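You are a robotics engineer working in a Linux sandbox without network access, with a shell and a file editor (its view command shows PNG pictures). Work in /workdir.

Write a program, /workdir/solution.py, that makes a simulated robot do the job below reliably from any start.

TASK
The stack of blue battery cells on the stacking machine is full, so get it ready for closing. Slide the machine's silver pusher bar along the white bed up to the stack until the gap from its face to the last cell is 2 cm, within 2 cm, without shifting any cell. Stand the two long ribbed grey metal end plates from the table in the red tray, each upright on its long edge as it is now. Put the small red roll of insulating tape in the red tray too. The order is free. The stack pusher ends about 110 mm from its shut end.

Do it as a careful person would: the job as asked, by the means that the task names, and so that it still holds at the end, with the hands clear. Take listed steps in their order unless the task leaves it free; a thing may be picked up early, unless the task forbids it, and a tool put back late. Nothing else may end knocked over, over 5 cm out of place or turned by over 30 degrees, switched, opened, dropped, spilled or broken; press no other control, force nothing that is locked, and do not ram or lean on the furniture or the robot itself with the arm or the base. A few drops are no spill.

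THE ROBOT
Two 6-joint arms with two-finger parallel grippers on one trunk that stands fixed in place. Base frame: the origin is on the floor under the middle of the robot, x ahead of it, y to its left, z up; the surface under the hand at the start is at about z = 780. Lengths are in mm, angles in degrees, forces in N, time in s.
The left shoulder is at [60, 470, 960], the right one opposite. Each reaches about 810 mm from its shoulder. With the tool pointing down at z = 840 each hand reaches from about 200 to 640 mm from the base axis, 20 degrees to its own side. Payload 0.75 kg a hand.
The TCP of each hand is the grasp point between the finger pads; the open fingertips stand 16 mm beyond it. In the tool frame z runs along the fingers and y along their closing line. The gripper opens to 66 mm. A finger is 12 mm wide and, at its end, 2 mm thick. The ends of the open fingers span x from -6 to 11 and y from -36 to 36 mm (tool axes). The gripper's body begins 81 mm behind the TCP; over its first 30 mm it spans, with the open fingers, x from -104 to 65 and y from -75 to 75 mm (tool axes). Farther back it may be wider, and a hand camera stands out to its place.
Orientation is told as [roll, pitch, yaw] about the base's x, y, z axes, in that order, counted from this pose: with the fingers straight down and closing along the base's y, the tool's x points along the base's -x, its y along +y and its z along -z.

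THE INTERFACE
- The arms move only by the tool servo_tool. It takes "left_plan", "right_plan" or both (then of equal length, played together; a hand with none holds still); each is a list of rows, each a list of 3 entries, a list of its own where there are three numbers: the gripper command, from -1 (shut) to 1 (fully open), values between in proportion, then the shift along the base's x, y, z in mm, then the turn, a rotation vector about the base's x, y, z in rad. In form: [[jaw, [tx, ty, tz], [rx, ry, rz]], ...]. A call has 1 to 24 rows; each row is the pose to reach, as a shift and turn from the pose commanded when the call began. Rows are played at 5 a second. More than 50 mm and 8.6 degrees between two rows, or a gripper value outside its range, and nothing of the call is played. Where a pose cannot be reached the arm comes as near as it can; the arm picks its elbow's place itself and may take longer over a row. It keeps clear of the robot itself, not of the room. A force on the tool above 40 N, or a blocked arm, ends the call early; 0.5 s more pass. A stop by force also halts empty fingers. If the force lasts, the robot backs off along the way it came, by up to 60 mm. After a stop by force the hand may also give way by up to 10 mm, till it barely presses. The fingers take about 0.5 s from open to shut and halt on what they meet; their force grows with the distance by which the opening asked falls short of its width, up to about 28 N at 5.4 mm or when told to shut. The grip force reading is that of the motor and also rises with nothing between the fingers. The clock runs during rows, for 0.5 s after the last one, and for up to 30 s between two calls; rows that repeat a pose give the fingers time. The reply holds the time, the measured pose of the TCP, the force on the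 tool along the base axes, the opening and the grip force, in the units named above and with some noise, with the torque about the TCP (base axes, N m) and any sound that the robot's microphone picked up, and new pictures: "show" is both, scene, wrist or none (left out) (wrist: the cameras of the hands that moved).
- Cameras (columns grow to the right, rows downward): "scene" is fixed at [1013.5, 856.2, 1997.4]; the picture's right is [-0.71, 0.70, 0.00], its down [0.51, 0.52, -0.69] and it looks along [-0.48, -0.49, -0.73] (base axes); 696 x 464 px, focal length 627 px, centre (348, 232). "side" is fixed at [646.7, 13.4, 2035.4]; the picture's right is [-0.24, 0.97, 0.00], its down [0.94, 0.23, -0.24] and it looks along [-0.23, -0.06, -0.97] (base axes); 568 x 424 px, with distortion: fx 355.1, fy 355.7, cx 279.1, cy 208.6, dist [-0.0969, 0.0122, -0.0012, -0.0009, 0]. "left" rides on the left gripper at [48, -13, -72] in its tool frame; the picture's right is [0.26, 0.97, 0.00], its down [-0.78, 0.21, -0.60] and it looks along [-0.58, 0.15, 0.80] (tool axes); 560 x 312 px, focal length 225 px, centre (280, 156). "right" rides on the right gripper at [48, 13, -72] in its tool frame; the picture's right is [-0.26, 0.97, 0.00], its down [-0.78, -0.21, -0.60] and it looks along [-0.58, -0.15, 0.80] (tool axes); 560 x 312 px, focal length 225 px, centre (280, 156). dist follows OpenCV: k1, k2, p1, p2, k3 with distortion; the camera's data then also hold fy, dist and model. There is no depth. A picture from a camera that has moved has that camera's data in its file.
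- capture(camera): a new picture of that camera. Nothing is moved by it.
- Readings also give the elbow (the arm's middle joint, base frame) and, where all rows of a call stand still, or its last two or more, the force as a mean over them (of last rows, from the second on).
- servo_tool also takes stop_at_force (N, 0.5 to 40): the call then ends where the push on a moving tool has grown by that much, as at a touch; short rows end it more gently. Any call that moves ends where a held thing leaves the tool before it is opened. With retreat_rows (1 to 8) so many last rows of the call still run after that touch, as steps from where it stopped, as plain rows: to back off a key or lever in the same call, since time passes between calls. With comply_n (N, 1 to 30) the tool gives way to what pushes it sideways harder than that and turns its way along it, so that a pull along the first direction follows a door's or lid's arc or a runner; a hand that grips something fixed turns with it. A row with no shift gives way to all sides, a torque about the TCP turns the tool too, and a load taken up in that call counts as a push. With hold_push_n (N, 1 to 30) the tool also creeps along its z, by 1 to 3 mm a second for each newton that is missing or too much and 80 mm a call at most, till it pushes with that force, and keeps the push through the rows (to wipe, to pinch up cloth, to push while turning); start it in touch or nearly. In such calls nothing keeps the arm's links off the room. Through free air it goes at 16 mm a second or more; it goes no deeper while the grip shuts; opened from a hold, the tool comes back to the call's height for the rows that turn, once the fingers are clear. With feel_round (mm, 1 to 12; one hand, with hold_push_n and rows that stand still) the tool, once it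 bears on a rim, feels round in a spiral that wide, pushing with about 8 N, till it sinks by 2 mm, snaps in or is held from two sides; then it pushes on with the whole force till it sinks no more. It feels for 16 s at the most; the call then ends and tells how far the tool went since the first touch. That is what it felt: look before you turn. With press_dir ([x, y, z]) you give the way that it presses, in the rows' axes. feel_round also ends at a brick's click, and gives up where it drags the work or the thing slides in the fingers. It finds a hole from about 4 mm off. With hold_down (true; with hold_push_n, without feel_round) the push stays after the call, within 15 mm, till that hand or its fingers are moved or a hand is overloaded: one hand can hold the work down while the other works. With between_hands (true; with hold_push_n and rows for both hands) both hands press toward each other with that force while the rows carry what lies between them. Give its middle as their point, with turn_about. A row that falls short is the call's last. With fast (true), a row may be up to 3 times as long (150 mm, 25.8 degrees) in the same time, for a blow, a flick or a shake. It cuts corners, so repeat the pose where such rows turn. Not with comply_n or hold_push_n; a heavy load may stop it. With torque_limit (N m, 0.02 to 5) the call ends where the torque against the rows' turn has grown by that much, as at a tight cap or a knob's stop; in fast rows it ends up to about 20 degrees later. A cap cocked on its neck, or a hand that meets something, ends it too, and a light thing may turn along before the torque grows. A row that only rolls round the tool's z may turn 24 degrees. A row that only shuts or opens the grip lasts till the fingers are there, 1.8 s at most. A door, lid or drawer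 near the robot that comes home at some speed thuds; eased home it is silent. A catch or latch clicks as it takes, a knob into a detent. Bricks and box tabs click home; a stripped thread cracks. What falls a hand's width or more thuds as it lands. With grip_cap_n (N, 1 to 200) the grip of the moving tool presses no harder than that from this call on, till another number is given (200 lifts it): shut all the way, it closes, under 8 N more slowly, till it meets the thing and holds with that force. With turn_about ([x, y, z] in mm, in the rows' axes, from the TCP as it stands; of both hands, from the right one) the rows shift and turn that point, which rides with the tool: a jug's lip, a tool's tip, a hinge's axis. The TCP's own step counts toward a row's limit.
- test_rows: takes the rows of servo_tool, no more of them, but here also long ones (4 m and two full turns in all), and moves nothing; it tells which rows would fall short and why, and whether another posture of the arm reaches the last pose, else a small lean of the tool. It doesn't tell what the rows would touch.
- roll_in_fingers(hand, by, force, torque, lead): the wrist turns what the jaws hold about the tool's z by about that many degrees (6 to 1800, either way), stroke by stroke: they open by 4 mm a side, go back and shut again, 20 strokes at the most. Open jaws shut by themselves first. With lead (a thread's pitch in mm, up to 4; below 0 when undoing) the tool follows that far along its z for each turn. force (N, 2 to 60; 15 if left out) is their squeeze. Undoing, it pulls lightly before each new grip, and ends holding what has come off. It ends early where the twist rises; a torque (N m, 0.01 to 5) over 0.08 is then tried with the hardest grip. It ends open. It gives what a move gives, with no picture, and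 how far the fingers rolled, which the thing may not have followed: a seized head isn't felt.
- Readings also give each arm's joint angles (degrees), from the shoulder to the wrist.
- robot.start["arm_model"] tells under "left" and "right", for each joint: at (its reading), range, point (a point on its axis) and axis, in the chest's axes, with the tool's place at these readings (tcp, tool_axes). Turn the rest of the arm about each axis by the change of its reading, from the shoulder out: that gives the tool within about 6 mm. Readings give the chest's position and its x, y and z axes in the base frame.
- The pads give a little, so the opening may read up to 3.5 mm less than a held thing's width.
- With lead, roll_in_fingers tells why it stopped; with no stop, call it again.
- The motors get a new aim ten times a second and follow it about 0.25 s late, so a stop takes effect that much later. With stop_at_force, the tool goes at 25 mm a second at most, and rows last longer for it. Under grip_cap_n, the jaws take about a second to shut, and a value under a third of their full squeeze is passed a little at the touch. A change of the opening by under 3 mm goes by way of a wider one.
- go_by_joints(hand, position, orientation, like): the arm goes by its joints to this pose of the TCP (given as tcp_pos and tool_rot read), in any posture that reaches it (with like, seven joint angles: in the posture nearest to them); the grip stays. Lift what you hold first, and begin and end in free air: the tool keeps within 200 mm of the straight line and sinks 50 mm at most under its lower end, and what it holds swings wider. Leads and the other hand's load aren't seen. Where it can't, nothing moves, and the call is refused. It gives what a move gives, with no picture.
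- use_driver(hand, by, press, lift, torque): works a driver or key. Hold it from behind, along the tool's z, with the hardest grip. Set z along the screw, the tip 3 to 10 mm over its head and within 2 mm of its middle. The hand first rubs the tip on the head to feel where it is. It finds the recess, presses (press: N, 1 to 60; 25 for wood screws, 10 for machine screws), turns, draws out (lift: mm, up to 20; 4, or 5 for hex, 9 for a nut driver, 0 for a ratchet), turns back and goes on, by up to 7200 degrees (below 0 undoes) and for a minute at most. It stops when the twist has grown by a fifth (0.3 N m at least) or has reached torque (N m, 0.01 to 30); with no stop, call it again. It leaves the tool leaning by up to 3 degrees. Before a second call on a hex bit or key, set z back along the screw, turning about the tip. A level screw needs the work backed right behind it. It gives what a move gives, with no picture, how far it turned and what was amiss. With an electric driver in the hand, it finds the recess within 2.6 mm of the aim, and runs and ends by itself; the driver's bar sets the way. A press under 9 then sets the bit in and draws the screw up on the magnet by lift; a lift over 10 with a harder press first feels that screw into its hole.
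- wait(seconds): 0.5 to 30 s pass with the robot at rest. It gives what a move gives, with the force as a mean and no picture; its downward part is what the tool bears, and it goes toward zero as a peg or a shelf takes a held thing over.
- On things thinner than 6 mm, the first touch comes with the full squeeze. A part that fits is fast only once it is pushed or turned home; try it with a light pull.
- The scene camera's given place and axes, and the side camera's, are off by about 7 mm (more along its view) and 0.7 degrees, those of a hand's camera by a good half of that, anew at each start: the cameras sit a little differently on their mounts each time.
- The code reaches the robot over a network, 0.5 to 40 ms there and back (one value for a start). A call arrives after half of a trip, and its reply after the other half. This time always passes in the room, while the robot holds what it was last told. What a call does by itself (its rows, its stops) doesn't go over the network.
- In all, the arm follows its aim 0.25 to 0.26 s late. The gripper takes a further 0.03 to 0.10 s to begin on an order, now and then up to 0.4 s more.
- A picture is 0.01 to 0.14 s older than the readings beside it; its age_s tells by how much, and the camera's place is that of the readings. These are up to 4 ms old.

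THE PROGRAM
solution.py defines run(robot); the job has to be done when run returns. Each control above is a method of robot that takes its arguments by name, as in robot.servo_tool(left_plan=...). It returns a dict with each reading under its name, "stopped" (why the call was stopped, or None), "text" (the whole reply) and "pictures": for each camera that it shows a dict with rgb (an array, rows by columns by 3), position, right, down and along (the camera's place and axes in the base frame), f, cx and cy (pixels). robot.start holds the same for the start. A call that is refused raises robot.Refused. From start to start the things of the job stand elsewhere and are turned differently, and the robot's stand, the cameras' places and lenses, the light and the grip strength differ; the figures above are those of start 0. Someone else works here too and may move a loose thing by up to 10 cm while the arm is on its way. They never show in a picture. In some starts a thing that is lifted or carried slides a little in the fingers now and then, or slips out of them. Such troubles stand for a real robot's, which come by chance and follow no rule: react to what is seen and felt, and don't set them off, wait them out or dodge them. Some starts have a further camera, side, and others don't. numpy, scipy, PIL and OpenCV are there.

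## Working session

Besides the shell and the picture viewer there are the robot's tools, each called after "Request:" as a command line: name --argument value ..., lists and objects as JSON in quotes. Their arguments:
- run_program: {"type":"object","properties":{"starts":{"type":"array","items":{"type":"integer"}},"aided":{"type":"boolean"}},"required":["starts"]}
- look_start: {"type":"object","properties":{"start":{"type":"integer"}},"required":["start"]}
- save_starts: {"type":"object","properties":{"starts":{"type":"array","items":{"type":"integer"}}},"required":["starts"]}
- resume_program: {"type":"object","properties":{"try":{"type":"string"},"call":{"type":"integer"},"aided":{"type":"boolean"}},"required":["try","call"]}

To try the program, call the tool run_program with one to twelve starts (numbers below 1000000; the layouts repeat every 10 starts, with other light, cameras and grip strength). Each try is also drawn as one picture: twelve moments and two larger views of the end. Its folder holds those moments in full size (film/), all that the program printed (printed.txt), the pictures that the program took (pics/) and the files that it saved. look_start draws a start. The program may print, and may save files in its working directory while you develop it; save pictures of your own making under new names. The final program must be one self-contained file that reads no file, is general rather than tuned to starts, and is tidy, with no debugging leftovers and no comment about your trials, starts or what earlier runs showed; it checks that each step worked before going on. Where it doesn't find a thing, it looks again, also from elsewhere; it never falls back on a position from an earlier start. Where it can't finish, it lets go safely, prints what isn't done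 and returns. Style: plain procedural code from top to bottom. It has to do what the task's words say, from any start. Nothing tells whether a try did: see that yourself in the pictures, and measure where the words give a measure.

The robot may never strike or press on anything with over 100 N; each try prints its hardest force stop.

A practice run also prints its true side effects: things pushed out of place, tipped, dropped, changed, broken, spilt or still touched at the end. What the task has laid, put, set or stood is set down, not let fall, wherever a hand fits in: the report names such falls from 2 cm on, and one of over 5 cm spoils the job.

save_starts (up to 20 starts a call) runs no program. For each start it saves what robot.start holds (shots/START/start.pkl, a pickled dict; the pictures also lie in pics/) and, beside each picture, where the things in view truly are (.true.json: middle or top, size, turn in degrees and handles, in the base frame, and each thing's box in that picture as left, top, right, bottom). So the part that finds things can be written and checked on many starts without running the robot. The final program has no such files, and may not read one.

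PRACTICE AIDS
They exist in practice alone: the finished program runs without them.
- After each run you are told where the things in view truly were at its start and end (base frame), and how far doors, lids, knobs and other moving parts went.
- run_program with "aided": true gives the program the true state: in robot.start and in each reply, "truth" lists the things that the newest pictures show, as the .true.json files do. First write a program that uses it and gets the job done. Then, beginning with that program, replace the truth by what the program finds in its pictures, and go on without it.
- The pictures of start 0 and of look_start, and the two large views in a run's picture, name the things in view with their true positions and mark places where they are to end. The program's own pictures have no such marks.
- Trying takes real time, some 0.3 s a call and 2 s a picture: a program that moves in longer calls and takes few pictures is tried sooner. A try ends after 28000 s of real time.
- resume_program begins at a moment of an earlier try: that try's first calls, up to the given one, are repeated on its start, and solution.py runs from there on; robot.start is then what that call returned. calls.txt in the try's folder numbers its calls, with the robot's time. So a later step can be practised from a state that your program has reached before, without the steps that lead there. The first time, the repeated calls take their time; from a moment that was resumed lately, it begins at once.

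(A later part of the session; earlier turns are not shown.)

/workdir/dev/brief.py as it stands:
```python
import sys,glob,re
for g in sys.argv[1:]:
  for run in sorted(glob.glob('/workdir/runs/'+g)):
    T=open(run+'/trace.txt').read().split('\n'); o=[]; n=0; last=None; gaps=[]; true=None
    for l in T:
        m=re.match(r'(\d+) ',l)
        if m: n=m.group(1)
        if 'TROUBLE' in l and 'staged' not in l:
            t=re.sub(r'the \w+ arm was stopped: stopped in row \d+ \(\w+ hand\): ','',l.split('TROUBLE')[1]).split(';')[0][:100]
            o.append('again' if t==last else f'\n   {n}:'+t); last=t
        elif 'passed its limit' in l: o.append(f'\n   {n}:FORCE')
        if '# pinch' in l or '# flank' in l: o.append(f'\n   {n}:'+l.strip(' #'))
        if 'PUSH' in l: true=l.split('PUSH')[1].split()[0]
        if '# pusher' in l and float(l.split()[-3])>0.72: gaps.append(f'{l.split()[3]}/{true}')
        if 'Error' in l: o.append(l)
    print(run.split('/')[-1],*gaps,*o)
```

Request:
run_program --starts '[1410,1421,1432,1443,1454,1465,1476,1487,1498,1509,1513,1526]'

```text
start 1410: the program ran to its end; ended at 251 s after 232 calls; force stops 0; side effects: none; picture: runs/036_start1410/film.png
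truly, at the start (base frame, mm): stack pusher middle [788.0, 301.0, 899.0], slid to -150.0 (shut 90.0, open -500.0); ribbed end plate middle [274.0, 424.0, 816.0], turned 6.0 degrees; reject tray middle [395.0, 106.0, 805.0], turned 172.0 degrees; ribbed end plate middle [353.0, 400.0, 816.0], turned 0.0 degrees; insulating tape middle [390.0, -147.0, 789.0], turned 17.0 degrees; busbar middle [425.0, 563.0, 787.0], turned -87.0 degrees; busbar middle [473.0, 563.0, 787.0], turned -91.0 degrees; busbar middle [425.0, 619.0, 787.0], turned -93.0 degrees; busbar tray middle [450.0, 620.0, 790.0], turned -90.0 degrees; busbar middle [473.0, 619.0, 787.0], turned -94.0 degrees; busbar middle [425.0, 675.0, 787.0], turned -94.0 degrees; busbar middle [473.0, 675.0, 787.0], turned -89.0 degrees; stack press button middle [560.0, -485.0, 832.0], slid to -0.0 (shut 0.0, open 5.0); pusher back button middle [560.0, -430.0, 832.0], slid to -0.0 (shut 0.0, open 5.0); cell call button middle [560.0, -540.0, 832.0], slid to -0.0 (shut 0.0, open 5.0); clamp switch middle [560.0, -608.0, 838.0], turned to -45.0 degrees (shut -45.0, open 45.0)
truly, at the end (base frame, mm): stack pusher middle [788.0, 172.0, 899.0], slid to -21.2 (shut 90.0, open -500.0); ribbed end plate middle [401.0, 169.0, 820.0], turned 78.0 degrees; reject tray middle [395.0, 105.0, 805.0], turned 172.0 degrees; ribbed end plate middle [395.0, 113.0, 820.0], turned 78.0 degrees; insulating tape middle [286.0, 68.0, 793.0], turned 55.0 degrees; busbar middle [425.0, 563.0, 787.0], turned -87.0 degrees; pusher back button middle [560.0, -430.0, 832.0], slid to -0.0 (shut 0.0, open 5.0); busbar middle [473.0, 563.0, 787.0], turned -91.0 degrees; stack press button middle [560.0, -485.0, 832.0], slid to -0.0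 (shut 0.0, open 5.0); busbar middle [425.0, 619.0, 787.0], turned -93.0 degrees; busbar tray middle [450.0, 620.0, 790.0], turned -90.0 degrees; cell call button middle [560.0, -540.0, 832.0], slid to -0.0 (shut 0.0, open 5.0); busbar middle [473.0, 619.0, 787.0], turned -94.0 degrees; busbar middle [425.0, 675.0, 787.0], turned -94.0 degrees; clamp switch middle [560.0, -608.0, 838.0], turned to -45.0 degrees (shut -45.0, open 45.0); busbar middle [473.0, 675.0, 787.0], turned -89.0 degrees
truly, parts that move: stack pusher slides from 90 (shut) to -500 (open) mm: -150 at the start, -150 to -21.2 on the way, -21.2 at the end; stack press button slides from 0 (shut) to 5 (open) mm: -0 at the start, -0 to -0 on the way, -0 at the end; pusher back button slides from 0 (shut) to 5 (open) mm: -0 at the start, -0 to -0 on the way, -0 at the end; cell call button slides from 0 (shut) to 5 (open) mm: -0 at the start, -0 to -0 on the way, -0 at the end; clamp switch turns from -45 (shut) to 45 (open) degrees: -45 at the start, -45 to -45 on the way, -45 at the end; hold-down clamp slides from 0 (shut) to 10 (open) mm: -0 at the start, -0 to -0 on the way, -0 at the end

start 1421: the program ran to its end; ended at 249 s after 222 calls; force stops 0; side effects: none; picture: runs/036_start1421/film.png
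truly, at the start (base frame, mm): stack pusher middle [788.0, 301.0, 899.0], slid to -150.0 (shut 90.0, open -500.0); ribbed end plate middle [283.0, 400.0, 816.0], turned 0.0 degrees; reject tray middle [345.0, 70.0, 805.0], turned -90.0 degrees; ribbed end plate middle [353.0, 400.0, 816.0], turned 0.0 degrees; insulating tape middle [364.0, -160.0, 789.0], turned -127.0 degrees; stack press button middle [560.0, -485.0, 832.0], slid to -0.0 (shut 0.0, open 5.0); pusher back button middle [560.0, -430.0, 832.0], slid to -0.0 (shut 0.0, open 5.0); cell call button middle [560.0, -540.0, 832.0], slid to -0.0 (shut 0.0, open 5.0); busbar middle [425.0, 563.0, 787.0], turned -87.0 degrees; busbar middle [473.0, 563.0, 787.0], turned -91.0 degrees; clamp switch middle [560.0, -608.0, 838.0], turned to -45.0 degrees (shut -45.0, open 45.0)
truly, at the end (base frame, mm): stack pusher middle [788.0, 170.0, 899.0], slid to -19.3 (shut 90.0, open -500.0); ribbed end plate middle [275.0, 71.0, 820.0], turned -1.0 degrees; reject tray middle [345.0, 70.0, 805.0], turned -90.0 degrees; ribbed end plate middle [334.0, 70.0, 820.0], turned -2.0 degrees; insulating tape middle [394.0, 16.0, 793.0], turned -175.0 degrees; busbar middle [425.0, 563.0, 787.0], turned -87.0 degrees; pusher back button middle [560.0, -430.0, 832.0], slid to -0.0 (shut 0.0, open 5.0); stack press button middle [560.0, -485.0, 832.0], slid to -0.0 (shut 0.0, open 5.0); busbar middle [473.0, 563.0, 787.0], turned -91.0 degrees; busbar middle [425.0, 619.0, 787.0], turned -93.0 degrees; cell call button middle [560.0, -540.0, 832.0], slid to -0.0 (shut 0.0, open 5.0); busbar tray middle [450.0, 620.0, 790.0], turned -90.0 degrees; busbar middle [473.0, 619.0, 787.0], turned -94.0 degrees; clamp switch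 middle [560.0, -608.0, 838.0], turned to -45.0 degrees (shut -45.0, open 45.0); busbar middle [425.0, 675.0, 787.0], turned -94.0 degrees; busbar middle [473.0, 675.0, 787.0], turned -89.0 degrees
truly, parts that move: stack pusher slides from 90 (shut) to -500 (open) mm: -150 at the start, -150 to -19.3 on the way, -19.3 at the end; stack press button slides from 0 (shut) to 5 (open) mm: -0 at the start, -0 to -0 on the way, -0 at the end; pusher back button slides from 0 (shut) to 5 (open) mm: -0 at the start, -0 to -0 on the way, -0 at the end; cell call button slides from 0 (shut) to 5 (open) mm: -0 at the start, -0 to -0 on the way, -0 at the end; clamp switch turns from -45 (shut) to 45 (open) degrees: -45 at the start, -45 to -45 on the way, -45 at the end; hold-down clamp slides from 0 (shut) to 10 (open) mm: -0 at the start, -0 to -0 on the way, -0 at the end

start 1432: the program ran to its end; ended at 253 s after 228 calls; force stops 0; side effects: none; picture: runs/036_start1432/film.png
truly, at the start (base frame, mm): stack pusher middle [788.0, 301.0, 899.0], slid to -150.0 (shut 90.0, open -500.0); ribbed end plate middle [283.0, 400.0, 816.0], turned 0.0 degrees; reject tray middle [345.0, 70.0, 805.0], turned -90.0 degrees; ribbed end plate middle [336.0, 416.0, 816.0], turned 174.0 degrees; insulating tape middle [355.0, -207.0, 789.0], turned 117.0 degrees; busbar middle [425.0, 563.0, 787.0], turned -87.0 degrees; busbar middle [473.0, 563.0, 787.0], turned -91.0 degrees; busbar middle [425.0, 619.0, 787.0], turned -93.0 degrees; busbar tray middle [450.0, 620.0, 790.0], turned -90.0 degrees; busbar middle [473.0, 619.0, 787.0], turned -94.0 degrees; stack press button middle [560.0, -485.0, 832.0], slid to -0.0 (shut 0.0, open 5.0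); pusher back button middle [560.0, -430.0, 832.0], slid to -0.0 (shut 0.0, open 5.0); cell call button middle [560.0, -540.0, 832.0], slid to -0.0 (shut 0.0, open 5.0); busbar middle [425.0, 675.0, 787.0], turned -94.0 degrees; clamp switch middle [560.0, -608.0, 838.0], turned to -45.0 degrees (shut -45.0, open 45.0); busbar middle [473.0, 675.0, 787.0], turned -89.0 degrees
truly, at the end (base frame, mm): stack pusher middle [788.0, 171.0, 899.0], slid to -20.0 (shut 90.0, open -500.0); ribbed end plate middle [276.0, 67.0, 820.0], turned 0.0 degrees; reject tray middle [345.0, 70.0, 805.0], turned -90.0 degrees; ribbed end plate middle [333.0, 67.0, 820.0], turned 180.0 degrees; insulating tape middle [398.0, -32.0, 793.0], turned 159.0 degrees; busbar middle [425.0, 563.0, 787.0], turned -87.0 degrees; pusher back button middle [560.0, -430.0, 832.0], slid to -0.0 (shut 0.0, open 5.0); busbar middle [473.0, 563.0, 787.0], turned -91.0 degrees; stack press button middle [560.0, -485.0, 832.0], slid to -0.0 (shut 0.0, open 5.0); busbar middle [425.0, 619.0, 787.0], turned -93.0 degrees; cell call button middle [560.0, -540.0, 832.0], slid to -0.0 (shut 0.0, open 5.0); busbar tray middle [450.0, 620.0, 790.0], turned -90.0 degrees; busbar middle [473.0, 619.0, 787.0], turned -94.0 degrees; clamp switch middle [560.0, -608.0, 838.0], turned to -45.0 degrees (shut -45.0, open 45.0); busbar middle [425.0, 675.0, 787.0], turned -94.0 degrees; busbar middle [473.0, 675.0, 787.0], turned -89.0 degrees
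truly, parts that move: stack pusher slides from 90 (shut) to -500 (open) mm: -150 at the start, -150.1 to -20 on the way, -20 at the end; stack press button slides from 0 (shut) to 5 (open) mm: -0 at the start, -0 to -0 on the way, -0 at the end; pusher back button slides from 0 (shut) to 5 (open) mm: -0 at the start, -0 to -0 on the way, -0 at the end; cell call button slides from 0 (shut) to 5 (open) mm: -0 at the start, -0 to -0 on the way, -0 at the end; clamp switch turns from -45 (shut) to 45 (open) degrees: -45 at the start, -45 to -45 on the way, -45 at the end; hold-down clamp slides from 0 (shut) to 10 (open) mm: -0 at the start, -0 to -0 on the way, -0 at the end

start 1443: the program ran to its end; ended at 276 s after 248 calls; force stops 0; side effects: none; picture: runs/036_start1443/film.png
truly, at the start (base frame, mm): stack pusher middle [788.0, 301.0, 899.0], slid to -150.0 (shut 90.0, open -500.0); ribbed end plate middle [283.0, 400.0, 816.0], turned 0.0 degrees; reject tray middle [393.0, 94.0, 805.0], turned -171.0 degrees; ribbed end plate middle [441.0, 383.0, 816.0], turned -140.0 degrees; insulating tape middle [361.0, -123.0, 789.0], turned -130.0 degrees; busbar middle [425.0, 563.0, 787.0], turned -87.0 degrees; busbar middle [473.0, 563.0, 787.0], turned -91.0 degrees; busbar middle [425.0, 619.0, 787.0], turned -93.0 degrees; busbar tray middle [450.0, 620.0, 790.0], turned -90.0 degrees; busbar middle [473.0, 619.0, 787.0], turned -94.0 degrees; stack press button middle [560.0, -485.0, 832.0], slid to -0.0 (shut 0.0, open 5.0); pusher back button middle [560.0, -430.0, 832.0], slid to -0.0 (shut 0.0, open 5.0); cell call button middle [560.0, -540.0, 832.0], slid to -0.0 (shut 0.0, open 5.0); clamp switch middle [560.0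, -608.0, 838.0], turned to -45.0 degrees (shut -45.0, open 45.0); busbar middle [425.0, 675.0, 787.0], turned -94.0 degrees; busbar middle [473.0, 675.0, 787.0], turned -89.0 degrees
truly, at the end (base frame, mm): stack pusher middle [788.0, 174.0, 899.0], slid to -23.3 (shut 90.0, open -500.0); ribbed end plate middle [379.0, 162.0, 820.0], turned 98.0 degrees; reject tray middle [393.0, 94.0, 805.0], turned -172.0 degrees; ribbed end plate middle [388.0, 106.0, 820.0], turned -82.0 degrees; insulating tape middle [300.0, 32.0, 793.0], turned -84.0 degrees; busbar middle [425.0, 563.0, 787.0], turned -87.0 degrees; pusher back button middle [560.0, -430.0, 832.0], slid to -0.0 (shut 0.0, open 5.0); stack press button middle [560.0, -485.0, 832.0], slid to -0.0 (shut 0.0, open 5.0); busbar middle [473.0, 563.0, 787.0], turned -91.0 degrees; busbar middle [425.0, 619.0, 787.0], turned -93.0 degrees; cell call button middle [560.0, -540.0, 832.0], slid to -0.0 (shut 0.0, open 5.0); busbar tray middle [450.0, 620.0, 790.0], turned -90.0 degrees; busbar middle [473.0, 619.0, 787.0], turned -94.0 degrees; clamp switch middle [560.0, -608.0, 838.0], turned to -45.0 degrees (shut -45.0, open 45.0); busbar middle [425.0, 675.0, 787.0], turned -94.0 degrees; busbar middle [473.0, 675.0, 787.0], turned -89.0 degrees
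truly, parts that move: stack pusher slides from 90 (shut) to -500 (open) mm: -150 at the start, -150 to -23.3 on the way, -23.3 at the end; stack press button slides from 0 (shut) to 5 (open) mm: -0 at the start, -0 to -0 on the way, -0 at the end; pusher back button slides from 0 (shut) to 5 (open) mm: -0 at the start, -0 to -0 on the way, -0 at the end; cell call button slides from 0 (shut) to 5 (open) mm: -0 at the start, -0 to -0 on the way, -0 at the end; clamp switch turns from -45 (shut) to 45 (open) degrees: -45 at the start, -45 to -45 on the way, -45 at the end; middle cupboard left door turns from 0 (shut) to 110 (open) degrees: 0 at the start, 0 to 0 on the way, 0 at the end; hold-down clamp slides from 0 (shut) to 10 (open) mm: -0 at the start, -0 to -0 on the way, -0 at the end

start 1454: the program ran to its end; ended at 281 s after 250 calls; force stops 0; side effects: none; picture: runs/036_start1454/film.png
truly, at the start (base frame, mm): stack pusher middle [788.0, 351.0, 899.0], slid to -150.0 (shut 90.0, open -500.0); ribbed end plate middle [311.0, 429.0, 816.0], turned -7.0 degrees; reject tray middle [412.0, 111.0, 805.0], turned -7.0 degrees; ribbed end plate middle [383.0, 394.0, 816.0], turned 5.0 degrees; insulating tape middle [337.0, -216.0, 789.0], turned 175.0 degrees; main switch middle [325.0, -757.0, 852.0], turned to 0.0 degrees (shut -90.0, open 0.0); cell call button middle [560.0, -490.0, 832.0], slid to -0.0 (shut 0.0, open 5.0); stack press button middle [560.0, -435.0, 832.0], slid to -0.0 (shut 0.0, open 5.0); clamp switch middle [560.0, -558.0, 838.0], turned to -45.0 degrees (shut -45.0, open 45.0); pusher back button middle [560.0, -380.0, 832.0], slid to -0.0 (shut 0.0, open 5.0)
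truly, at the end (base frame, mm): stack pusher middle [788.0, 221.0, 899.0], slid to -19.6 (shut 90.0, open -500.0); ribbed end plate middle [420.0, 184.0, 820.0], turned 84.0 degrees; reject tray middle [411.0, 114.0, 805.0], turned -6.0 degrees; ribbed end plate middle [414.0, 126.0, 820.0], turned 84.0 degrees; insulating tape middle [353.0, 74.0, 793.0], turned -155.0 degrees; stack press button middle [560.0, -435.0, 832.0], slid to -0.0 (shut 0.0, open 5.0); cell call button middle [560.0, -490.0, 832.0], slid to -0.0 (shut 0.0, open 5.0); pusher back button middle [560.0, -380.0, 832.0], slid to -0.0 (shut 0.0, open 5.0); busbar middle [425.0, 613.0, 787.0], turned -87.0 degrees; clamp switch middle [560.0, -558.0, 838.0], turned to -45.0 degrees (shut -45.0, open 45.0); main switch middle [325.0, -757.0, 852.0], turned to 0.0 degrees (shut -90.0, open 0.0); busbar middle [473.0, 613.0, 787.0], turned -91.0 degrees; busbar middle [425.0, 669.0, 787.0], turned -93.0 degrees; busbar tray middle [450.0, 670.0, 790.0], turned -90.0 degrees; busbar middle [473.0, 669.0, 787.0], turned -94.0 degrees
truly, parts that move: stack pusher slides from 90 (shut) to -500 (open) mm: -150 at the start, -150.1 to -19.6 on the way, -19.6 at the end; main switch turns from -90 (shut) to 0 (open) degrees: 0 at the start, 0 to 0 on the way, 0 at the end; cell call button slides from 0 (shut) to 5 (open) mm: -0 at the start, -0 to -0 on the way, -0 at the end; stack press button slides from 0 (shut) to 5 (open) mm: -0 at the start, -0 to -0 on the way, -0 at the end; clamp switch turns from -45 (shut) to 45 (open) degrees: -45 at the start, -45 to -45 on the way, -45 at the end; pusher back button slides from 0 (shut) to 5 (open) mm: -0 at the start, -0 to -0 on the way, -0 at the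 end; middle cupboard right door turns from 0 (shut) to 110 (open) degrees: 0 at the start, 0 to 0 on the way, 0 at the end; middle cupboard left door turns from 0 (shut) to 110 (open) degrees: 0 at the start, 0 to 0 on the way, 0 at the end

start 1465: the program ran to its end; ended at 258 s after 233 calls; force stops 0; side effects: none; picture: runs/036_start1465/film.png
truly, at the start (base frame, mm): stack pusher middle [788.0, 351.0, 899.0], slid to -150.0 (shut 90.0, open -500.0); ribbed end plate middle [283.0, 450.0, 816.0], turned 0.0 degrees; reject tray middle [417.0, 54.0, 805.0], turned -5.0 degrees; ribbed end plate middle [353.0, 450.0, 816.0], turned 0.0 degrees; insulating tape middle [331.0, -140.0, 789.0], turned -1.0 degrees; cell call button middle [560.0, -490.0, 832.0], slid to -0.0 (shut 0.0, open 5.0); stack press button middle [560.0, -435.0, 832.0], slid to -0.0 (shut 0.0, open 5.0); main switch middle [325.0, -757.0, 852.0], turned to 0.0 degrees (shut -90.0, open 0.0); clamp switch middle [560.0, -558.0, 838.0], turned to -45.0 degrees (shut -45.0, open 45.0); pusher back button middle [560.0, -380.0, 832.0], slid to -0.0 (shut 0.0, open 5.0); busbar middle [425.0, 613.0, 787.0], turned -87.0 degrees
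truly, at the end (base frame, mm): stack pusher middle [788.0, 223.0, 899.0], slid to -22.1 (shut 90.0, open -500.0); ribbed end plate middle [425.0, 124.0, 820.0], turned 86.0 degrees; reject tray middle [417.0, 54.0, 805.0], turned -5.0 degrees; ribbed end plate middle [416.0, 66.0, 820.0], turned 86.0 degrees; insulating tape middle [311.0, 10.0, 793.0], turned 40.0 degrees; stack press button middle [560.0, -435.0, 832.0], slid to -0.0 (shut 0.0, open 5.0); pusher back button middle [560.0, -380.0, 832.0], slid to -0.0 (shut 0.0, open 5.0); cell call button middle [560.0, -490.0, 832.0], slid to -0.0 (shut 0.0, open 5.0); busbar middle [425.0, 613.0, 787.0], turned -87.0 degrees; clamp switch middle [560.0, -558.0, 838.0], turned to -45.0 degrees (shut -45.0, open 45.0); busbar middle [473.0, 613.0, 787.0], turned -91.0 degrees; main switch middle [325.0, -757.0, 852.0], turned to 0.0 degrees (shut -90.0, open 0.0); busbar middle [425.0, 669.0, 787.0], turned -93.0 degrees; busbar tray middle [450.0, 670.0, 790.0], turned -90.0 degrees; busbar middle [473.0, 669.0, 787.0], turned -94.0 degrees
truly, parts that move: stack pusher slides from 90 (shut) to -500 (open) mm: -150 at the start, -150.1 to -22.1 on the way, -22.1 at the end; cell call button slides from 0 (shut) to 5 (open) mm: -0 at the start, -0 to -0 on the way, -0 at the end; stack press button slides from 0 (shut) to 5 (open) mm: -0 at the start, -0 to -0 on the way, -0 at the end; main switch turns from -90 (shut) to 0 (open) degrees: 0 at the start, 0 to 0 on the way, 0 at the end; clamp switch turns from -45 (shut) to 45 (open) degrees: -45 at the start, -45 to -45 on the way, -45 at the end; pusher back button slides from 0 (shut) to 5 (open) mm: -0 at the start, -0 to -0 on the way, -0 at the end

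start 1476: the program ran to its end; ended at 251 s after 225 calls; force stops 0; side effects: none; picture: runs/036_start1476/film.png
truly, at the start (base frame, mm): stack pusher middle [788.0, 301.0, 899.0], slid to -150.0 (shut 90.0, open -500.0); ribbed end plate middle [274.0, 456.0, 816.0], turned -4.0 degrees; reject tray middle [371.0, 45.0, 805.0], turned 173.0 degrees; ribbed end plate middle [353.0, 410.0, 816.0], turned 1.0 degrees; insulating tape middle [333.0, -157.0, 789.0], turned 129.0 degrees; stack press button middle [560.0, -485.0, 832.0], slid to -0.0 (shut 0.0, open 5.0); pusher back button middle [560.0, -430.0, 832.0], slid to -0.0 (shut 0.0, open 5.0); cell call button middle [560.0, -540.0, 832.0], slid to -0.0 (shut 0.0, open 5.0); clamp switch middle [560.0, -608.0, 838.0], turned to -45.0 degrees (shut -45.0, open 45.0)
truly, at the end (base frame, mm): stack pusher middle [788.0, 164.0, 899.0], slid to -12.7 (shut 90.0, open -500.0); ribbed end plate middle [377.0, 114.0, 820.0], turned 80.0 degrees; reject tray middle [370.0, 47.0, 805.0], turned 173.0 degrees; ribbed end plate middle [368.0, 58.0, 820.0], turned 81.0 degrees; insulating tape middle [265.0, 5.0, 793.0], turned 162.0 degrees; busbar middle [425.0, 563.0, 787.0], turned -87.0 degrees; pusher back button middle [560.0, -430.0, 832.0], slid to -0.0 (shut 0.0, open 5.0); stack press button middle [560.0, -485.0, 832.0], slid to -0.0 (shut 0.0, open 5.0); busbar middle [473.0, 563.0, 787.0], turned -91.0 degrees; busbar middle [425.0, 619.0, 787.0], turned -93.0 degrees; cell call button middle [560.0, -540.0, 832.0], slid to -0.0 (shut 0.0, open 5.0); busbar tray middle [450.0, 620.0, 790.0], turned -90.0 degrees; busbar middle [473.0, 619.0, 787.0], turned -94.0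 degrees; clamp switch middle [560.0, -608.0, 838.0], turned to -45.0 degrees (shut -45.0, open 45.0); busbar middle [425.0, 675.0, 787.0], turned -94.0 degrees; busbar middle [473.0, 675.0, 787.0], turned -89.0 degrees
truly, parts that move: stack pusher slides from 90 (shut) to -500 (open) mm: -150 at the start, -150 to -12.7 on the way, -12.7 at the end; stack press button slides from 0 (shut) to 5 (open) mm: -0 at the start, -0 to -0 on the way, -0 at the end; pusher back button slides from 0 (shut) to 5 (open) mm: -0 at the start, -0 to -0 on the way, -0 at the end; cell call button slides from 0 (shut) to 5 (open) mm: -0 at the start, -0 to -0 on the way, -0 at the end; clamp switch turns from -45 (shut) to 45 (open) degrees: -45 at the start, -45 to -45 on the way, -45 at the end; middle cupboard left door turns from 0 (shut) to 110 (open) degrees: 0 at the start, 0 to 0 on the way, 0 at the end; hold-down clamp slides from 0 (shut) to 10 (open) mm: -0 at the start, -0 to -0 on the way, -0 at the end

start 1487: the program ran to its end; ended at 253 s after 235 calls; force stops 0; side effects: none; picture: runs/036_start1487/film.png
truly, at the start (base frame, mm): stack pusher middle [788.0, 301.0, 899.0], slid to -150.0 (shut 90.0, open -500.0); ribbed end plate middle [283.0, 400.0, 816.0], turned 0.0 degrees; reject tray middle [400.0, 52.0, 805.0], turned 165.0 degrees; ribbed end plate middle [353.0, 400.0, 816.0], turned 0.0 degrees; insulating tape middle [287.0, -191.0, 789.0], turned 50.0 degrees; stack press button middle [560.0, -485.0, 832.0], slid to -0.0 (shut 0.0, open 5.0); pusher back button middle [560.0, -430.0, 832.0], slid to -0.0 (shut 0.0, open 5.0); cell call button middle [560.0, -540.0, 832.0], slid to -0.0 (shut 0.0, open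 5.0); busbar middle [425.0, 563.0, 787.0], turned -87.0 degrees; clamp switch middle [560.0, -608.0, 838.0], turned to -45.0 degrees (shut -45.0, open 45.0); busbar middle [473.0, 563.0, 787.0], turned -91.0 degrees
truly, at the end (base frame, mm): stack pusher middle [788.0, 175.0, 899.0], slid to -23.6 (shut 90.0, open -500.0); ribbed end plate middle [418.0, 120.0, 820.0], turned 76.0 degrees; reject tray middle [400.0, 52.0, 805.0], turned 165.0 degrees; ribbed end plate middle [401.0, 62.0, 820.0], turned 76.0 degrees; insulating tape middle [337.0, 15.0, 793.0], turned 77.0 degrees; busbar middle [425.0, 563.0, 787.0], turned -87.0 degrees; pusher back button middle [560.0, -430.0, 832.0], slid to -0.0 (shut 0.0, open 5.0); stack press button middle [560.0, -485.0, 832.0], slid to -0.0 (shut 0.0, open 5.0); busbar middle [473.0, 563.0, 787.0], turned -91.0 degrees; busbar middle [425.0, 619.0, 787.0], turned -93.0 degrees; cell call button middle [560.0, -540.0, 832.0], slid to -0.0 (shut 0.0, open 5.0); busbar tray middle [450.0, 620.0, 790.0], turned -90.0 degrees; busbar middle [473.0, 619.0, 787.0], turned -94.0 degrees; clamp switch middle [560.0, -608.0, 838.0], turned to -45.0 degrees (shut -45.0, open 45.0); busbar middle [425.0, 675.0, 787.0], turned -94.0 degrees; busbar middle [473.0, 675.0, 787.0], turned -89.0 degrees
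truly, parts that move: stack pusher slides from 90 (shut) to -500 (open) mm: -150 at the start, -150.2 to -23.6 on the way, -23.6 at the end; stack press button slides from 0 (shut) to 5 (open) mm: -0 at the start, -0 to -0 on the way, -0 at the end; pusher back button slides from 0 (shut) to 5 (open) mm: -0 at the start, -0 to -0 on the way, -0 at the end; cell call button slides from 0 (shut) to 5 (open) mm: -0 at the start, -0 to -0 on the way, -0 at the end; clamp switch turns from -45 (shut) to 45 (open) degrees: -45 at the start, -45 to -45 on the way, -45 at the end; hold-down clamp slides from 0 (shut) to 10 (open) mm: -0 at the start, -0 to -0 on the way, -0 at the end

start 1498: the program ran to its end; ended at 268 s after 234 calls; force stops 0; side effects: none; picture: runs/036_start1498/film.png
truly, at the start (base frame, mm): stack pusher middle [788.0, 301.0, 899.0], slid to -150.0 (shut 90.0, open -500.0); ribbed end plate middle [274.0, 424.0, 816.0], turned 8.0 degrees; reject tray middle [387.0, 65.0, 805.0], turned -156.0 degrees; ribbed end plate middle [353.0, 400.0, 816.0], turned 0.0 degrees; insulating tape middle [265.0, -142.0, 789.0], turned 1.0 degrees; busbar middle [425.0, 563.0, 787.0], turned -87.0 degrees; busbar middle [473.0, 563.0, 787.0], turned -91.0 degrees; stack press button middle [560.0, -485.0, 832.0], slid to -0.0 (shut 0.0, open 5.0); pusher back button middle [560.0, -430.0, 832.0], slid to -0.0 (shut 0.0, open 5.0); cell call button middle [560.0, -540.0, 832.0], slid to -0.0 (shut 0.0, open 5.0); busbar middle [425.0, 619.0, 787.0], turned -93.0 degrees; busbar tray middle [450.0, 620.0, 790.0], turned -90.0 degrees; clamp switch middle [560.0, -608.0, 838.0], turned to -45.0 degrees (shut -45.0, open 45.0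); busbar middle [473.0, 619.0, 787.0], turned -94.0 degrees
truly, at the end (base frame, mm): stack pusher middle [788.0, 175.0, 899.0], slid to -23.8 (shut 90.0, open -500.0); ribbed end plate middle [360.0, 123.0, 820.0], turned -64.0 degrees; reject tray middle [386.0, 63.0, 805.0], turned -156.0 degrees; ribbed end plate middle [383.0, 71.0, 820.0], turned -65.0 degrees; insulating tape middle [312.0, -29.0, 793.0], turned -27.0 degrees; busbar middle [425.0, 563.0, 787.0], turned -87.0 degrees; pusher back button middle [560.0, -430.0, 832.0], slid to -0.0 (shut 0.0, open 5.0); stack press button middle [560.0, -485.0, 832.0], slid to -0.0 (shut 0.0, open 5.0); busbar middle [473.0, 563.0, 787.0], turned -91.0 degrees; busbar middle [425.0, 619.0, 787.0], turned -93.0 degrees; cell call button middle [560.0, -540.0, 832.0], slid to -0.0 (shut 0.0, open 5.0); busbar tray middle [450.0, 620.0, 790.0], turned -90.0 degrees; busbar middle [473.0, 619.0, 787.0], turned -94.0 degrees; clamp switch middle [560.0, -608.0, 838.0], turned to -45.0 degrees (shut -45.0, open 45.0); busbar middle [425.0, 675.0, 787.0], turned -94.0 degrees; busbar middle [473.0, 675.0, 787.0], turned -89.0 degrees
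truly, parts that move: stack pusher slides from 90 (shut) to -500 (open) mm: -150 at the start, -150.2 to -23.8 on the way, -23.8 at the end; stack press button slides from 0 (shut) to 5 (open) mm: -0 at the start, -0 to -0 on the way, -0 at the end; pusher back button slides from 0 (shut) to 5 (open) mm: -0 at the start, -0 to -0 on the way, -0 at the end; cell call button slides from 0 (shut) to 5 (open) mm: -0 at the start, -0 to -0 on the way, -0 at the end; clamp switch turns from -45 (shut) to 45 (open) degrees: -45 at the start, -45 to -45 on the way, -45 at the end; middle cupboard right door turns from 0 (shut) to 110 (open) degrees: 0 at the start, 0 to 0 on the way, 0 at the end; middle cupboard left door turns from 0 (shut) to 110 (open) degrees: 0 at the start, 0 to 0 on the way, 0 at the end; hold-down clamp slides from 0 (shut) to 10 (open) mm: -0 at the start, -0 to -0 on the way, -0 at the end

start 1509: the program ran to its end; ended at 256 s after 235 calls; force stops 0; side effects: none; picture: runs/036_start1509/film.png
truly, at the start (base frame, mm): stack pusher middle [788.0, 301.0, 899.0], slid to -150.0 (shut 90.0, open -500.0); ribbed end plate middle [274.0, 387.0, 816.0], turned -177.0 degrees; reject tray middle [404.0, 22.0, 805.0], turned 19.0 degrees; ribbed end plate middle [354.0, 354.0, 816.0], turned -11.0 degrees; insulating tape middle [367.0, -217.0, 789.0], turned 77.0 degrees
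truly, at the end (base frame, mm): stack pusher middle [788.0, 175.0, 899.0], slid to -23.5 (shut 90.0, open -500.0); ribbed end plate middle [380.0, 87.0, 820.0], turned 108.0 degrees; reject tray middle [404.0, 22.0, 805.0], turned 19.0 degrees; ribbed end plate middle [398.0, 35.0, 820.0], turned -72.0 degrees; insulating tape middle [326.0, -59.0, 793.0], turned 67.0 degrees; busbar middle [425.0, 563.0, 787.0], turned -87.0 degrees; busbar middle [473.0, 563.0, 787.0], turned -91.0 degrees; pusher back button middle [560.0, -430.0, 832.0], slid to -0.0 (shut 0.0, open 5.0); busbar middle [425.0, 619.0, 787.0], turned -93.0 degrees; stack press button middle [560.0, -485.0, 832.0], slid to -0.0 (shut 0.0, open 5.0); busbar tray middle [450.0, 620.0, 790.0], turned -90.0 degrees; cell call button middle [560.0, -540.0, 832.0], slid to -0.0 (shut 0.0, open 5.0); busbar middle [473.0, 619.0, 787.0], turned -94.0 degrees; busbar middle [425.0, 675.0, 787.0], turned -94.0 degrees; clamp switch middle [560.0, -608.0, 838.0], turned to -45.0 degrees (shut -45.0, open 45.0); busbar middle [473.0, 675.0, 787.0], turned -89.0 degrees
truly, parts that move: stack pusher slides from 90 (shut) to -500 (open) mm: -150 at the start, -150 to -23.5 on the way, -23.5 at the end; pusher back button slides from 0 (shut) to 5 (open) mm: -0 at the start, -0 to -0 on the way, -0 at the end; stack press button slides from 0 (shut) to 5 (open) mm: -0 at the start, -0 to -0 on the way, -0 at the end; cell call button slides from 0 (shut) to 5 (open) mm: -0 at the start, -0 to -0 on the way, -0 at the end; clamp switch turns from -45 (shut) to 45 (open) degrees: -45 at the start, -45 to -45 on the way, -45 at the end; middle cupboard left door turns from 0 (shut) to 110 (open) degrees: 0 at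 the start, 0 to 0 on the way, 0 at the end; hold-down clamp slides from 0 (shut) to 10 (open) mm: -0 at the start, -0 to -0 on the way, -0 at the end

start 1513: the program ran to its end; ended at 255 s after 224 calls; force stops 0; side effects: none; picture: runs/036_start1513/film.png
truly, at the start (base frame, mm): stack pusher middle [788.0, 301.0, 899.0], slid to -150.0 (shut 90.0, open -500.0); ribbed end plate middle [283.0, 400.0, 816.0], turned 0.0 degrees; reject tray middle [393.0, 94.0, 805.0], turned -171.0 degrees; ribbed end plate middle [441.0, 383.0, 816.0], turned -140.0 degrees; insulating tape middle [361.0, -123.0, 789.0], turned -130.0 degrees; busbar middle [425.0, 563.0, 787.0], turned -87.0 degrees; busbar middle [473.0, 563.0, 787.0], turned -91.0 degrees; stack press button middle [560.0, -485.0, 832.0], slid to -0.0 (shut 0.0, open 5.0); pusher back button middle [560.0, -430.0, 832.0], slid to -0.0 (shut 0.0, open 5.0); cell call button middle [560.0, -540.0, 832.0], slid to -0.0 (shut 0.0, open 5.0); busbar middle [425.0, 619.0, 787.0], turned -93.0 degrees; busbar tray middle [450.0, 620.0, 790.0], turned -90.0 degrees; clamp switch middle [560.0, -608.0, 838.0], turned to -45.0 degrees (shut -45.0, open 45.0); busbar middle [473.0, 619.0, 787.0], turned -94.0 degrees
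truly, at the end (base frame, mm): stack pusher middle [788.0, 172.0, 899.0], slid to -20.7 (shut 90.0, open -500.0); ribbed end plate middle [381.0, 161.0, 820.0], turned 97.0 degrees; reject tray middle [393.0, 94.0, 805.0], turned -172.0 degrees; ribbed end plate middle [389.0, 106.0, 820.0], turned -82.0 degrees; insulating tape middle [298.0, 33.0, 793.0], turned -72.0 degrees; busbar middle [425.0, 563.0, 787.0], turned -87.0 degrees; pusher back button middle [560.0, -430.0, 832.0], slid to -0.0 (shut 0.0, open 5.0); stack press button middle [560.0, -485.0, 832.0], slid to -0.0 (shut 0.0, open 5.0); busbar middle [473.0, 563.0, 787.0], turned -91.0 degrees; busbar middle [425.0, 619.0, 787.0], turned -93.0 degrees; cell call button middle [560.0, -540.0, 832.0], slid to -0.0 (shut 0.0, open 5.0); busbar tray middle [450.0, 620.0, 790.0], turned -90.0 degrees; busbar middle [473.0, 619.0, 787.0], turned -94.0 degrees; clamp switch middle [560.0, -608.0, 838.0], turned to -45.0 degrees (shut -45.0, open 45.0); busbar middle [425.0, 675.0, 787.0], turned -94.0 degrees; busbar middle [473.0, 675.0, 787.0], turned -89.0 degrees
truly, parts that move: stack pusher slides from 90 (shut) to -500 (open) mm: -150 at the start, -150 to -20.7 on the way, -20.7 at the end; stack press button slides from 0 (shut) to 5 (open) mm: -0 at the start, -0 to -0 on the way, -0 at the end; pusher back button slides from 0 (shut) to 5 (open) mm: -0 at the start, -0 to -0 on the way, -0 at the end; cell call button slides from 0 (shut) to 5 (open) mm: -0 at the start, -0 to -0 on the way, -0 at the end; clamp switch turns from -45 (shut) to 45 (open) degrees: -45 at the start, -45 to -45 on the way, -45 at the end; middle cupboard left door turns from 0 (shut) to 110 (open) degrees: 0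 at the start, 0 to 0 on the way, 0 at the end; hold-down clamp slides from 0 (shut) to 10 (open) mm: -0 at the start, -0 to -0 on the way, -0 at the end

start 1526: the program ran to its end; ended at 263 s after 244 calls; force stops 0; side effects: none; picture: runs/036_start1526/film.png
truly, at the start (base frame, mm): stack pusher middle [788.0, 301.0, 899.0], slid to -150.0 (shut 90.0, open -500.0); ribbed end plate middle [274.0, 456.0, 816.0], turned -4.0 degrees; reject tray middle [371.0, 45.0, 805.0], turned 173.0 degrees; ribbed end plate middle [353.0, 410.0, 816.0], turned 1.0 degrees; insulating tape middle [333.0, -157.0, 789.0], turned 129.0 degrees; stack press button middle [560.0, -485.0, 832.0], slid to -0.0 (shut 0.0, open 5.0); pusher back button middle [560.0, -430.0, 832.0], slid to -0.0 (shut 0.0, open 5.0); cell call button middle [560.0, -540.0, 832.0], slid to -0.0 (shut 0.0, open 5.0); clamp switch middle [560.0, -608.0, 838.0], turned to -45.0 degrees (shut -45.0, open 45.0)
truly, at the end (base frame, mm): stack pusher middle [788.0, 172.0, 899.0], slid to -20.4 (shut 90.0, open -500.0); ribbed end plate middle [378.0, 113.0, 820.0], turned 80.0 degrees; reject tray middle [371.0, 45.0, 805.0], turned 173.0 degrees; ribbed end plate middle [369.0, 55.0, 820.0], turned 81.0 degrees; insulating tape middle [266.0, 5.0, 793.0], turned 157.0 degrees; busbar middle [425.0, 563.0, 787.0], turned -87.0 degrees; pusher back button middle [560.0, -430.0, 832.0], slid to -0.0 (shut 0.0, open 5.0); stack press button middle [560.0, -485.0, 832.0], slid to -0.0 (shut 0.0, open 5.0); busbar middle [473.0, 563.0, 787.0], turned -91.0 degrees; busbar middle [425.0, 619.0, 787.0], turned -93.0 degrees; cell call button middle [560.0, -540.0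, 832.0], slid to -0.0 (shut 0.0, open 5.0); busbar tray middle [450.0, 620.0, 790.0], turned -90.0 degrees; busbar middle [473.0, 619.0, 787.0], turned -94.0 degrees; clamp switch middle [560.0, -608.0, 838.0], turned to -45.0 degrees (shut -45.0, open 45.0); busbar middle [425.0, 675.0, 787.0], turned -94.0 degrees; busbar middle [473.0, 675.0, 787.0], turned -89.0 degrees
truly, parts that move: stack pusher slides from 90 (shut) to -500 (open) mm: -150 at the start, -150 to -20.4 on the way, -20.4 at the end; stack press button slides from 0 (shut) to 5 (open) mm: -0 at the start, -0 to -0 on the way, -0 at the end; pusher back button slides from 0 (shut) to 5 (open) mm: -0 at the start, -0 to -0 on the way, -0 at the end; cell call button slides from 0 (shut) to 5 (open) mm: -0 at the start, -0 to -0 on the way, -0 at the end; clamp switch turns from -45 (shut) to 45 (open) degrees: -45 at the start, -45 to -45 on the way, -45 at the end; middle cupboard right door turns from 0 (shut) to 110 (open) degrees: 0 at the start, 0 to 0 on the way, 0 at the end; hold-down clamp slides from 0 (shut) to 10 (open) mm: -0 at the start, -0 to -0 on the way, -0 at the end
```

```bash
cd /workdir/dev; python3 brief.py '036_*'; cat ../runs/036_*/printed.txt; cat t50.py | head -40
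```

```text
036_start1410 149.9/None 79.0/None 20.6/None
036_start1421 148.7/None 74.6/None 19.9/None
036_start1432 149.2/None 77.0/None 20.6/None
036_start1443 151.5/None 81.0/None 24.3/None 
   17: stow_tape the fingers met something on the way down to the tape
036_start1454 150.4/None 78.9/None 20.5/None 
   12: stow_tape the tape has moved
036_start1465 150.1/None 152.7/None 82.5/None 24.3/None
036_start1476 148.6/None 72.3/None 14.4/None
036_start1487 152.8/None 83.6/None 24.6/None
036_start1498 153.0/None 82.1/None 24.8/None
036_start1509 151.0/None 76.9/None 23.5/None
036_start1513 150.9/None 79.0/None 23.1/None
036_start1526 149.4/None 76.8/None 18.1/None 
   19: stow_tape the tape is not between the fingers
from util import *
import os
n=0
for f in sorted(glob.glob('/workdir/runs/0*/trace.txt')):
    T=open(f).read().split('\n'); grip=None; prev=None
    for k,l in enumerate(T):
        m=re.match(r'^(\d+) ([lr]) t(\d+) d\[(.*?)\] p\[(.*?)\] r\[(.*?)\] F\[(.*?)\] o(\S+)',l)
        if not m or m.group(2)!='l': continue
        p=arr(m.group(5)); o=float(m.group(8)); t=int(m.group(3))
        if 24<o<28 and grip is None and p[2]<870: grip=(t,p); n+=1
        if o<20 and grip and p[0]<600:
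            top='toppled' if any('flank' in x for x in T[k:k+400]) else ''
            print(f.split('/')[-2],m.group(1),'from',grip[1].round()[:2],'between',(prev-grip[1]).round(),(p-grip[1]).round(),top)
        if not 24<o<28: grip=None
        prev=p
print(n)
```

```bash
cd /workdir/runs; for r in 036_start1443 036_start1526; do echo $r; awk '/^8 /{p=1} p{print} /^32 /{exit}' $r/trace.txt | grep -v capture | cut -c1-150 | head -48; done
```

```text
036_start1443
8 r t10 d[0 0 0] p[321.8 -143.5 973.1] r[-2.3 18 48.1] F[-5 -6 -4] o65.9 PIC
   # tape [360.0 -120.0 783.2 0.00 0.98] [362.1 -118.9 781.6 -0.04 0.11 -0.23 0.00] 1.00 1.00
   # tape way -1 0 38.40
9 r t12 d[21 40 -89.0] p[342.6 -105.1 881.3] r[-3 -1.2 50.4] F[10 12 -1] o65.9
10 r t13 d[0 0 -35.0] p[344.3 -102.6 860.3] r[-2.8 -3.2 50.5] F[2 4 6] o34.2
11 r t14 d[0 0 0] p[344.3 -102.7 859.8] r[-2.8 -3.1 50.6] F[2 4 7] o34.2 PIC
   # tape [358.1 -114.9 783.2 0.00 0.83] [361.0 -113.1 779.5 -2.2 0.01 -0.23 0.00] 1.00 0.92
12 r t15 d[0 6 -12.0] p[342 -100.2 842.9] r[-2.8 -2.4 50.5] F[ -7 -10   3] o34.2
13 r t16 d[2 4 -7.0] p[343.8 -97.6 835.9] r[-2.8 -2.2 50.5] F[ -9 -15   3] o34.2
14 r t17 d[1 1 -12.0] p[345 -95.7 825.4] r[-2.8 -2.2 50.5] F[-10 -15   3] o34.2
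15 r t18 d[-1 -1 -13.0] p[347.4 -92.6 815.5] r[-2.8 -2.9 50.6] F[0 0 6] o34.2
16 r t18 d[-3 -4 -15.0] p[348 -91.4 814.0] r[-2.7 -4.2 50.7] F[ 5  5 25] o33.5
17 r t20 d[6 9 17.0] p[349.8 -89.8 814.3] r[-2.8 -2.8 50.6] F[-11 -17   3] o34.3
   # TROUBLE stow_tape the fingers met something on the way down to the tape
19 r t21 d[-2 -4 106.0] p[346.6 -94.8 898.9] r[-3.2 -0.30 50.3] F[  1  -2 -10] o34.3
20 r t23 d[-142 180 48.0] p[205.8 86.2 963.8] r[0.20 -23.6 10.9] F[ -4 -29  -6] o66.0
21 r t24 d[0 0 0] p[205.9 87.1 964.2] r[0.20 -23.7 10.7] F[ -4 -32  -7] o66.0 PIC
   # calibrate right [387.3 108.5 783.1 8.8 -1.3 3.5 -1.7] 1.00 0.84 9
   # tape [335.3 -61.5 783.1 0.00 0.99] [336.5 -63.3 782.7 0.02 -0.15 -0.21 0.00] 1.00 1.00
   # scene tape [360.0 -82.0 780.0 0.00 0.96]
   # scene tape [362.0 -82.0 780.0 0.00 0.97]
25 r t28 d[97 -192 12.0] p[299.1 -102.6 974.9] r[-2.4 17.7 53.7] F[-7 -9 -4] o66.0
26 r t28 d[0 0 0] p[299.3 -102.6 974.9] r[-2.4 17.7 53.9] F[-5 -7 -2] o66.0 PIC
   # tape [340.0 -70.0 783.1 0.00 0.98] [341.4 -70.1 781.7 0.20 0.12 -0.22 0.00] 1.00 1.00
   # tape way 1 0 37.34
27 r t30 d[57 20 -89.0] p[358.6 -80.5 890.9] r[-2.9 -2 56.2] F[3 5 6] o66.0
28 r t31 d[0 0 -35.0] p[360.3 -80.7 859.3] r[-2.9 -2.5 56.4] F[2 5 6] o34.1
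29 r t32 d[0 0 0] p[360.1 -81 858.7] r[-2.9 -2.5 56.3] F[2 4 6] o34.1 PIC
   # tape [339.4 -68.1 783.1 0.00 0.79] [338.9 -66.1 779.4 -2.8 0.20 -0.04 0.00] 1.00 0.89
30 r t33 d[-1 3 -12.0] p[361 -79.6 848.1] r[-2.9 -2.5 56.3] F[2 3 6] o34.1
31 r t34 d[-2 2 -13.0] p[359.2 -76.8 835.4] r[-2.9 -2.5 56.2] F[4 4 6] o34.1
32 r t35 d[0 -1 -12.0] p[358.4 -77.8 823.4] r[-2.9 -2.5 56.3] F[3 4 6] o34.1
036_start1526
8 r t7 d[7 -124 -45.0] p[284.6 -164.6 970.0] r[-0.50 22.2 47.3] F[10 15 -1] o66.3
9 r t8 d[0 0 0] p[283.7 -166 969.6] r[-0.50 22.4 47.3] F[11 15  0] o66.3 PIC
   # tape [334.0 -158.0 780.0 0.00 0.98] [334.7 -157.7 779.7 -0.00 -0.02 -0.05 -0.00] 1.00 1.00
   # tape way 1 0 39.50
10 r t9 d[70 -3 -91.0] p[351.5 -172.6 885.8] r[0.60 2.5 47.4] F[8 8 0] o66.3
11 r t10 d[0 0 -35.0] p[352.8 -172.2 860.0] r[0.50 0.60 47.4] F[2 2 5] o34.1
12 r t11 d[0 0 0] p[352.7 -172.3 859.3] r[0.50 0.60 47.4] F[0 1 6] o34.1 PIC
   # tape [334.7 -157.7 780.0 0.00 0.79] [334.8 -157.8 778.9 0.01 0.06 0.01 -0.00] 1.00 0.86
13 r t12 d[1 0 -12.0] p[353.5 -171.7 846.9] r[0.50 0.70 47.4] F[1 2 6] o34.1
14 r t13 d[0 -0 -11.0] p[353.2 -172 835.2] r[0.50 0.70 47.5] F[2 3 6] o34.1
15 r t14 d[1 0 -12.0] p[354 -171.3 823.9] r[0.50 0.70 47.4] F[3 2 6] o34.1
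16 r t15 d[-0 -1 -12.0] p[353.1 -172.5 811.8] r[0.50 0.60 47.5] F[1 2 5] o34.1
17 r t16 d[1 1 -12.0] p[354 -172.4 799.2] r[0.50 0.70 47.5] F[2 3 6] o34.1
18 r t17 d[0 0 0] p[354.1 -172.4 798.7] r[0.50 0.60 47.6] F[2 3 5] o0.0
19 r t17 d[0 0 0] p[354.1 -172.4 798.2] r[0.50 0.60 47.6] F[2 2 6] o0.0 PIC
   # TROUBLE stow_tape the tape is not between the fingers
22 r t20 d[-2 -1 125.0] p[350.7 -176 904.3] r[0.70 2.9 47.7] F[ 0  0 -9] o0.0
23 r t21 d[-78 128 105.0] p[277.5 -46.2 1022.1] r[0.40 1.2 57.6] F[ -9 -17  -6] o65.5
24 r t22 d[0 0 0] p[277.1 -45.4 1022.1] r[0.40 1.3 57.6] F[ -8 -18  -7] o65.5 PIC
   # calibrate right [372.4 41.5 780.0 172.9 0.60 -0.92 1.1] 1.00 0.66 19
   # tape [524.4 103.5 784.0 0.00 0.48] [521.6 101.6 783.6 0.00 0.14 -0.22 0.00] 0.53 1.00
   # tape [536.4 111.5 784.0 0.00 0.45] [535.5 104.8 783.9 0.00 0.10 -0.05 0.01] 0.25 1.00
   # tape [538.4 97.5 784.0 0.00 0.35] [535.1 97.7 783.9 0.00 -0.01 -0.05 -0.00] 0.28 1.00
   # tape [474.4 73.5 830.0 0.00 0.51] [472.8 74.9 829.8 0.00 0.10 -0.20 -0.00] 0.42 1.00
   # tape [488.4 75.5 830.0 0.00 0.48] [491.4 70.1 830.1 0.00 -0.04 0.09 0.01] 0.19 1.00
   # tape [400.4 87.5 830.0 0.00 0.37] [397.6 91.7 830.0 -0.00 -0.04 -0.02 -0.00] 0.22 1.00
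   # scene tape [310.0 -210.0 780.0 0.00 0.94]
   # scene tape [310.0 -210.0 780.0 0.00 0.93]
28 r t25 d[-23 -180 -45.0] p[253.5 -220.1 972.8] r[-0.30 21.9 44.9] F[10 12 -2] o65.5
29 r t26 d[0 0 0] p[252.8 -221.6 972.3] r[-0.30 22.1 44.9] F[10 13 -1] o65.5 PIC
   # tape [304.0 -216.0 780.0 0.00 0.98] [305.2 -215.1 779.5 0.00 0.02 -0.07 -0.00] 1.00 1.00
   # tape way 1 0 39.50
30 r t27 d[71 -6 -91.0] p[321.5 -230.8 893.2] r[0.80 0.90 45.2] F[0 2 6] o65.5
31 r t28 d[0 0 -35.0] p[322.8 -231.4 858.7] r[0.60 0.50 45.1] F[2 1 6] o33.9
32 r t29 d[0 0 0] p[322.6 -231.7 857.9] r[0.60 0.50 45.2] F[1 0 7] o33.9 PIC
```

```bash
cd /workdir/dev; python3 t50.py
```

```text
010_start28 153 from [276. 424.] between [ 0. -1. 39.] [ 3. -1. 65.] 
015_start398 78 from [355. 397.] between [ 1. -0. 15.] [ 2. -0. 36.] 
015_start409 84 from [353. 350.] between [-4.  1. 92.] [  17. -144.   94.] 
015_start413 81 from [442. 378.] between [ 3. -1. 46.] [ 4. -1. 61.] 
016_start500 116 from [351. 395.] between [-3.  2. 92.] [  17. -117.   97.] 
016_start500 154 from [273. 419.] between [-1. -1. 96.] [  84. -199.   97.] 
016_start501 190 from [353. 398.] between [-3. -0. 94.] [ -16. -320.   96.] 
016_start501 227 from [281. 398.] between [ -3.  -4. 100.] [ 13. -96. 104.] 
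016_start502 116 from [335. 413.] between [-1. -1. 95.] [  -4. -191.   98.] 
016_start502 155 from [283. 396.] between [-3.  1. 96.] [  51. -328.   96.] 
016_start503 110 from [444. 378.] between [ 1. -1. 41.] [ 3. -1. 63.] 
016_start503 135 from [441. 380.] between [ 1. -1. 38.] [ 4. -2. 69.] 
016_start503 166 from [449. 376.] between [ 1.  0. 89.] [-78.  -0.  94.] 
016_start503 204 from [281. 393.] between [-2.  1. 98.] [ 14. -41. 106.] 
016_start503 245 from [275. 396.] between [ 1.  0. 90.] [ 33. -83.  97.] 
016_start503 276 from [286. 346.] between [ 1. -1. 39.] [ 3. -1. 68.] 
016_start504 147 from [384. 393.] between [-15.   2.  91.] [   5. -113.  100.] 
016_start504 188 from [307. 428.] between [ 1. -1. 94.] [  36. -108.   99.] 
016_start504 226 from [323. 376.] between [ 1. -3. 92.] [ 36. -99.  98.] 
016_start506 197 from [352. 406.] between [-2.  0. 92.] [   8. -164.   98.] 
016_start506 236 from [273. 449.] between [-1. -0. 99.] [  87. -323.   98.] 
016_start508 187 from [355. 397.] between [-2.  1. 90.] [  23. -258.   96.] 
016_start508 226 from [277. 422.] between [ -1.  -1. 101.] [ 108. -355.   98.] 
016_start509 119 from [353. 350.] between [-3.  2. 93.] [  40. -314.   95.] 
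016_start509 162 from [273. 383.] between [ -4.  -1. 114.] [  43. -129.  120.] 
016_start509 205 from [290. 326.] between [-1. -0. 95.] [ 106. -286.   94.] 
017_start500 87 from [351. 396.] between [-1. -0. 92.] [  8. -70.  97.] toppled
017_start500 120 from [352. 350.] between [ 0. -2. 91.] [ 13. -58.  98.] toppled
017_start502 88 from [334. 412.] between [-3.  0. 95.] [ -5. -74.  99.] 
017_start502 128 from [328. 382.] between [ 0. -0. 92.] [   5. -117.   99.] 
017_start504 118 from [383. 394.] between [-16.   0.  92.] [-12. -34. 101.] toppled
017_start504 152 from [345. 392.] between [ 2. -0. 93.] [ 16. -56.  99.] toppled
017_start506 88 from [353. 406.] between [-5.  0. 93.] [   3. -117.  100.] toppled
033_start1202 97 from [335. 412.] between [-2.  1. 95.] [  -4. -163.   95.] 
033_start1203 94 from [443. 378.] between [ 2. -1. 66.] [ 2. -1. 95.] toppled
033_start1203 128 from [281. 393.] between [ 0.  0. 15.] [ 2. -1. 40.] toppled
034_start1203 145 from [281. 394.] between [-3.  1. 37.] [ 2. -0. 67.] toppled
311
```

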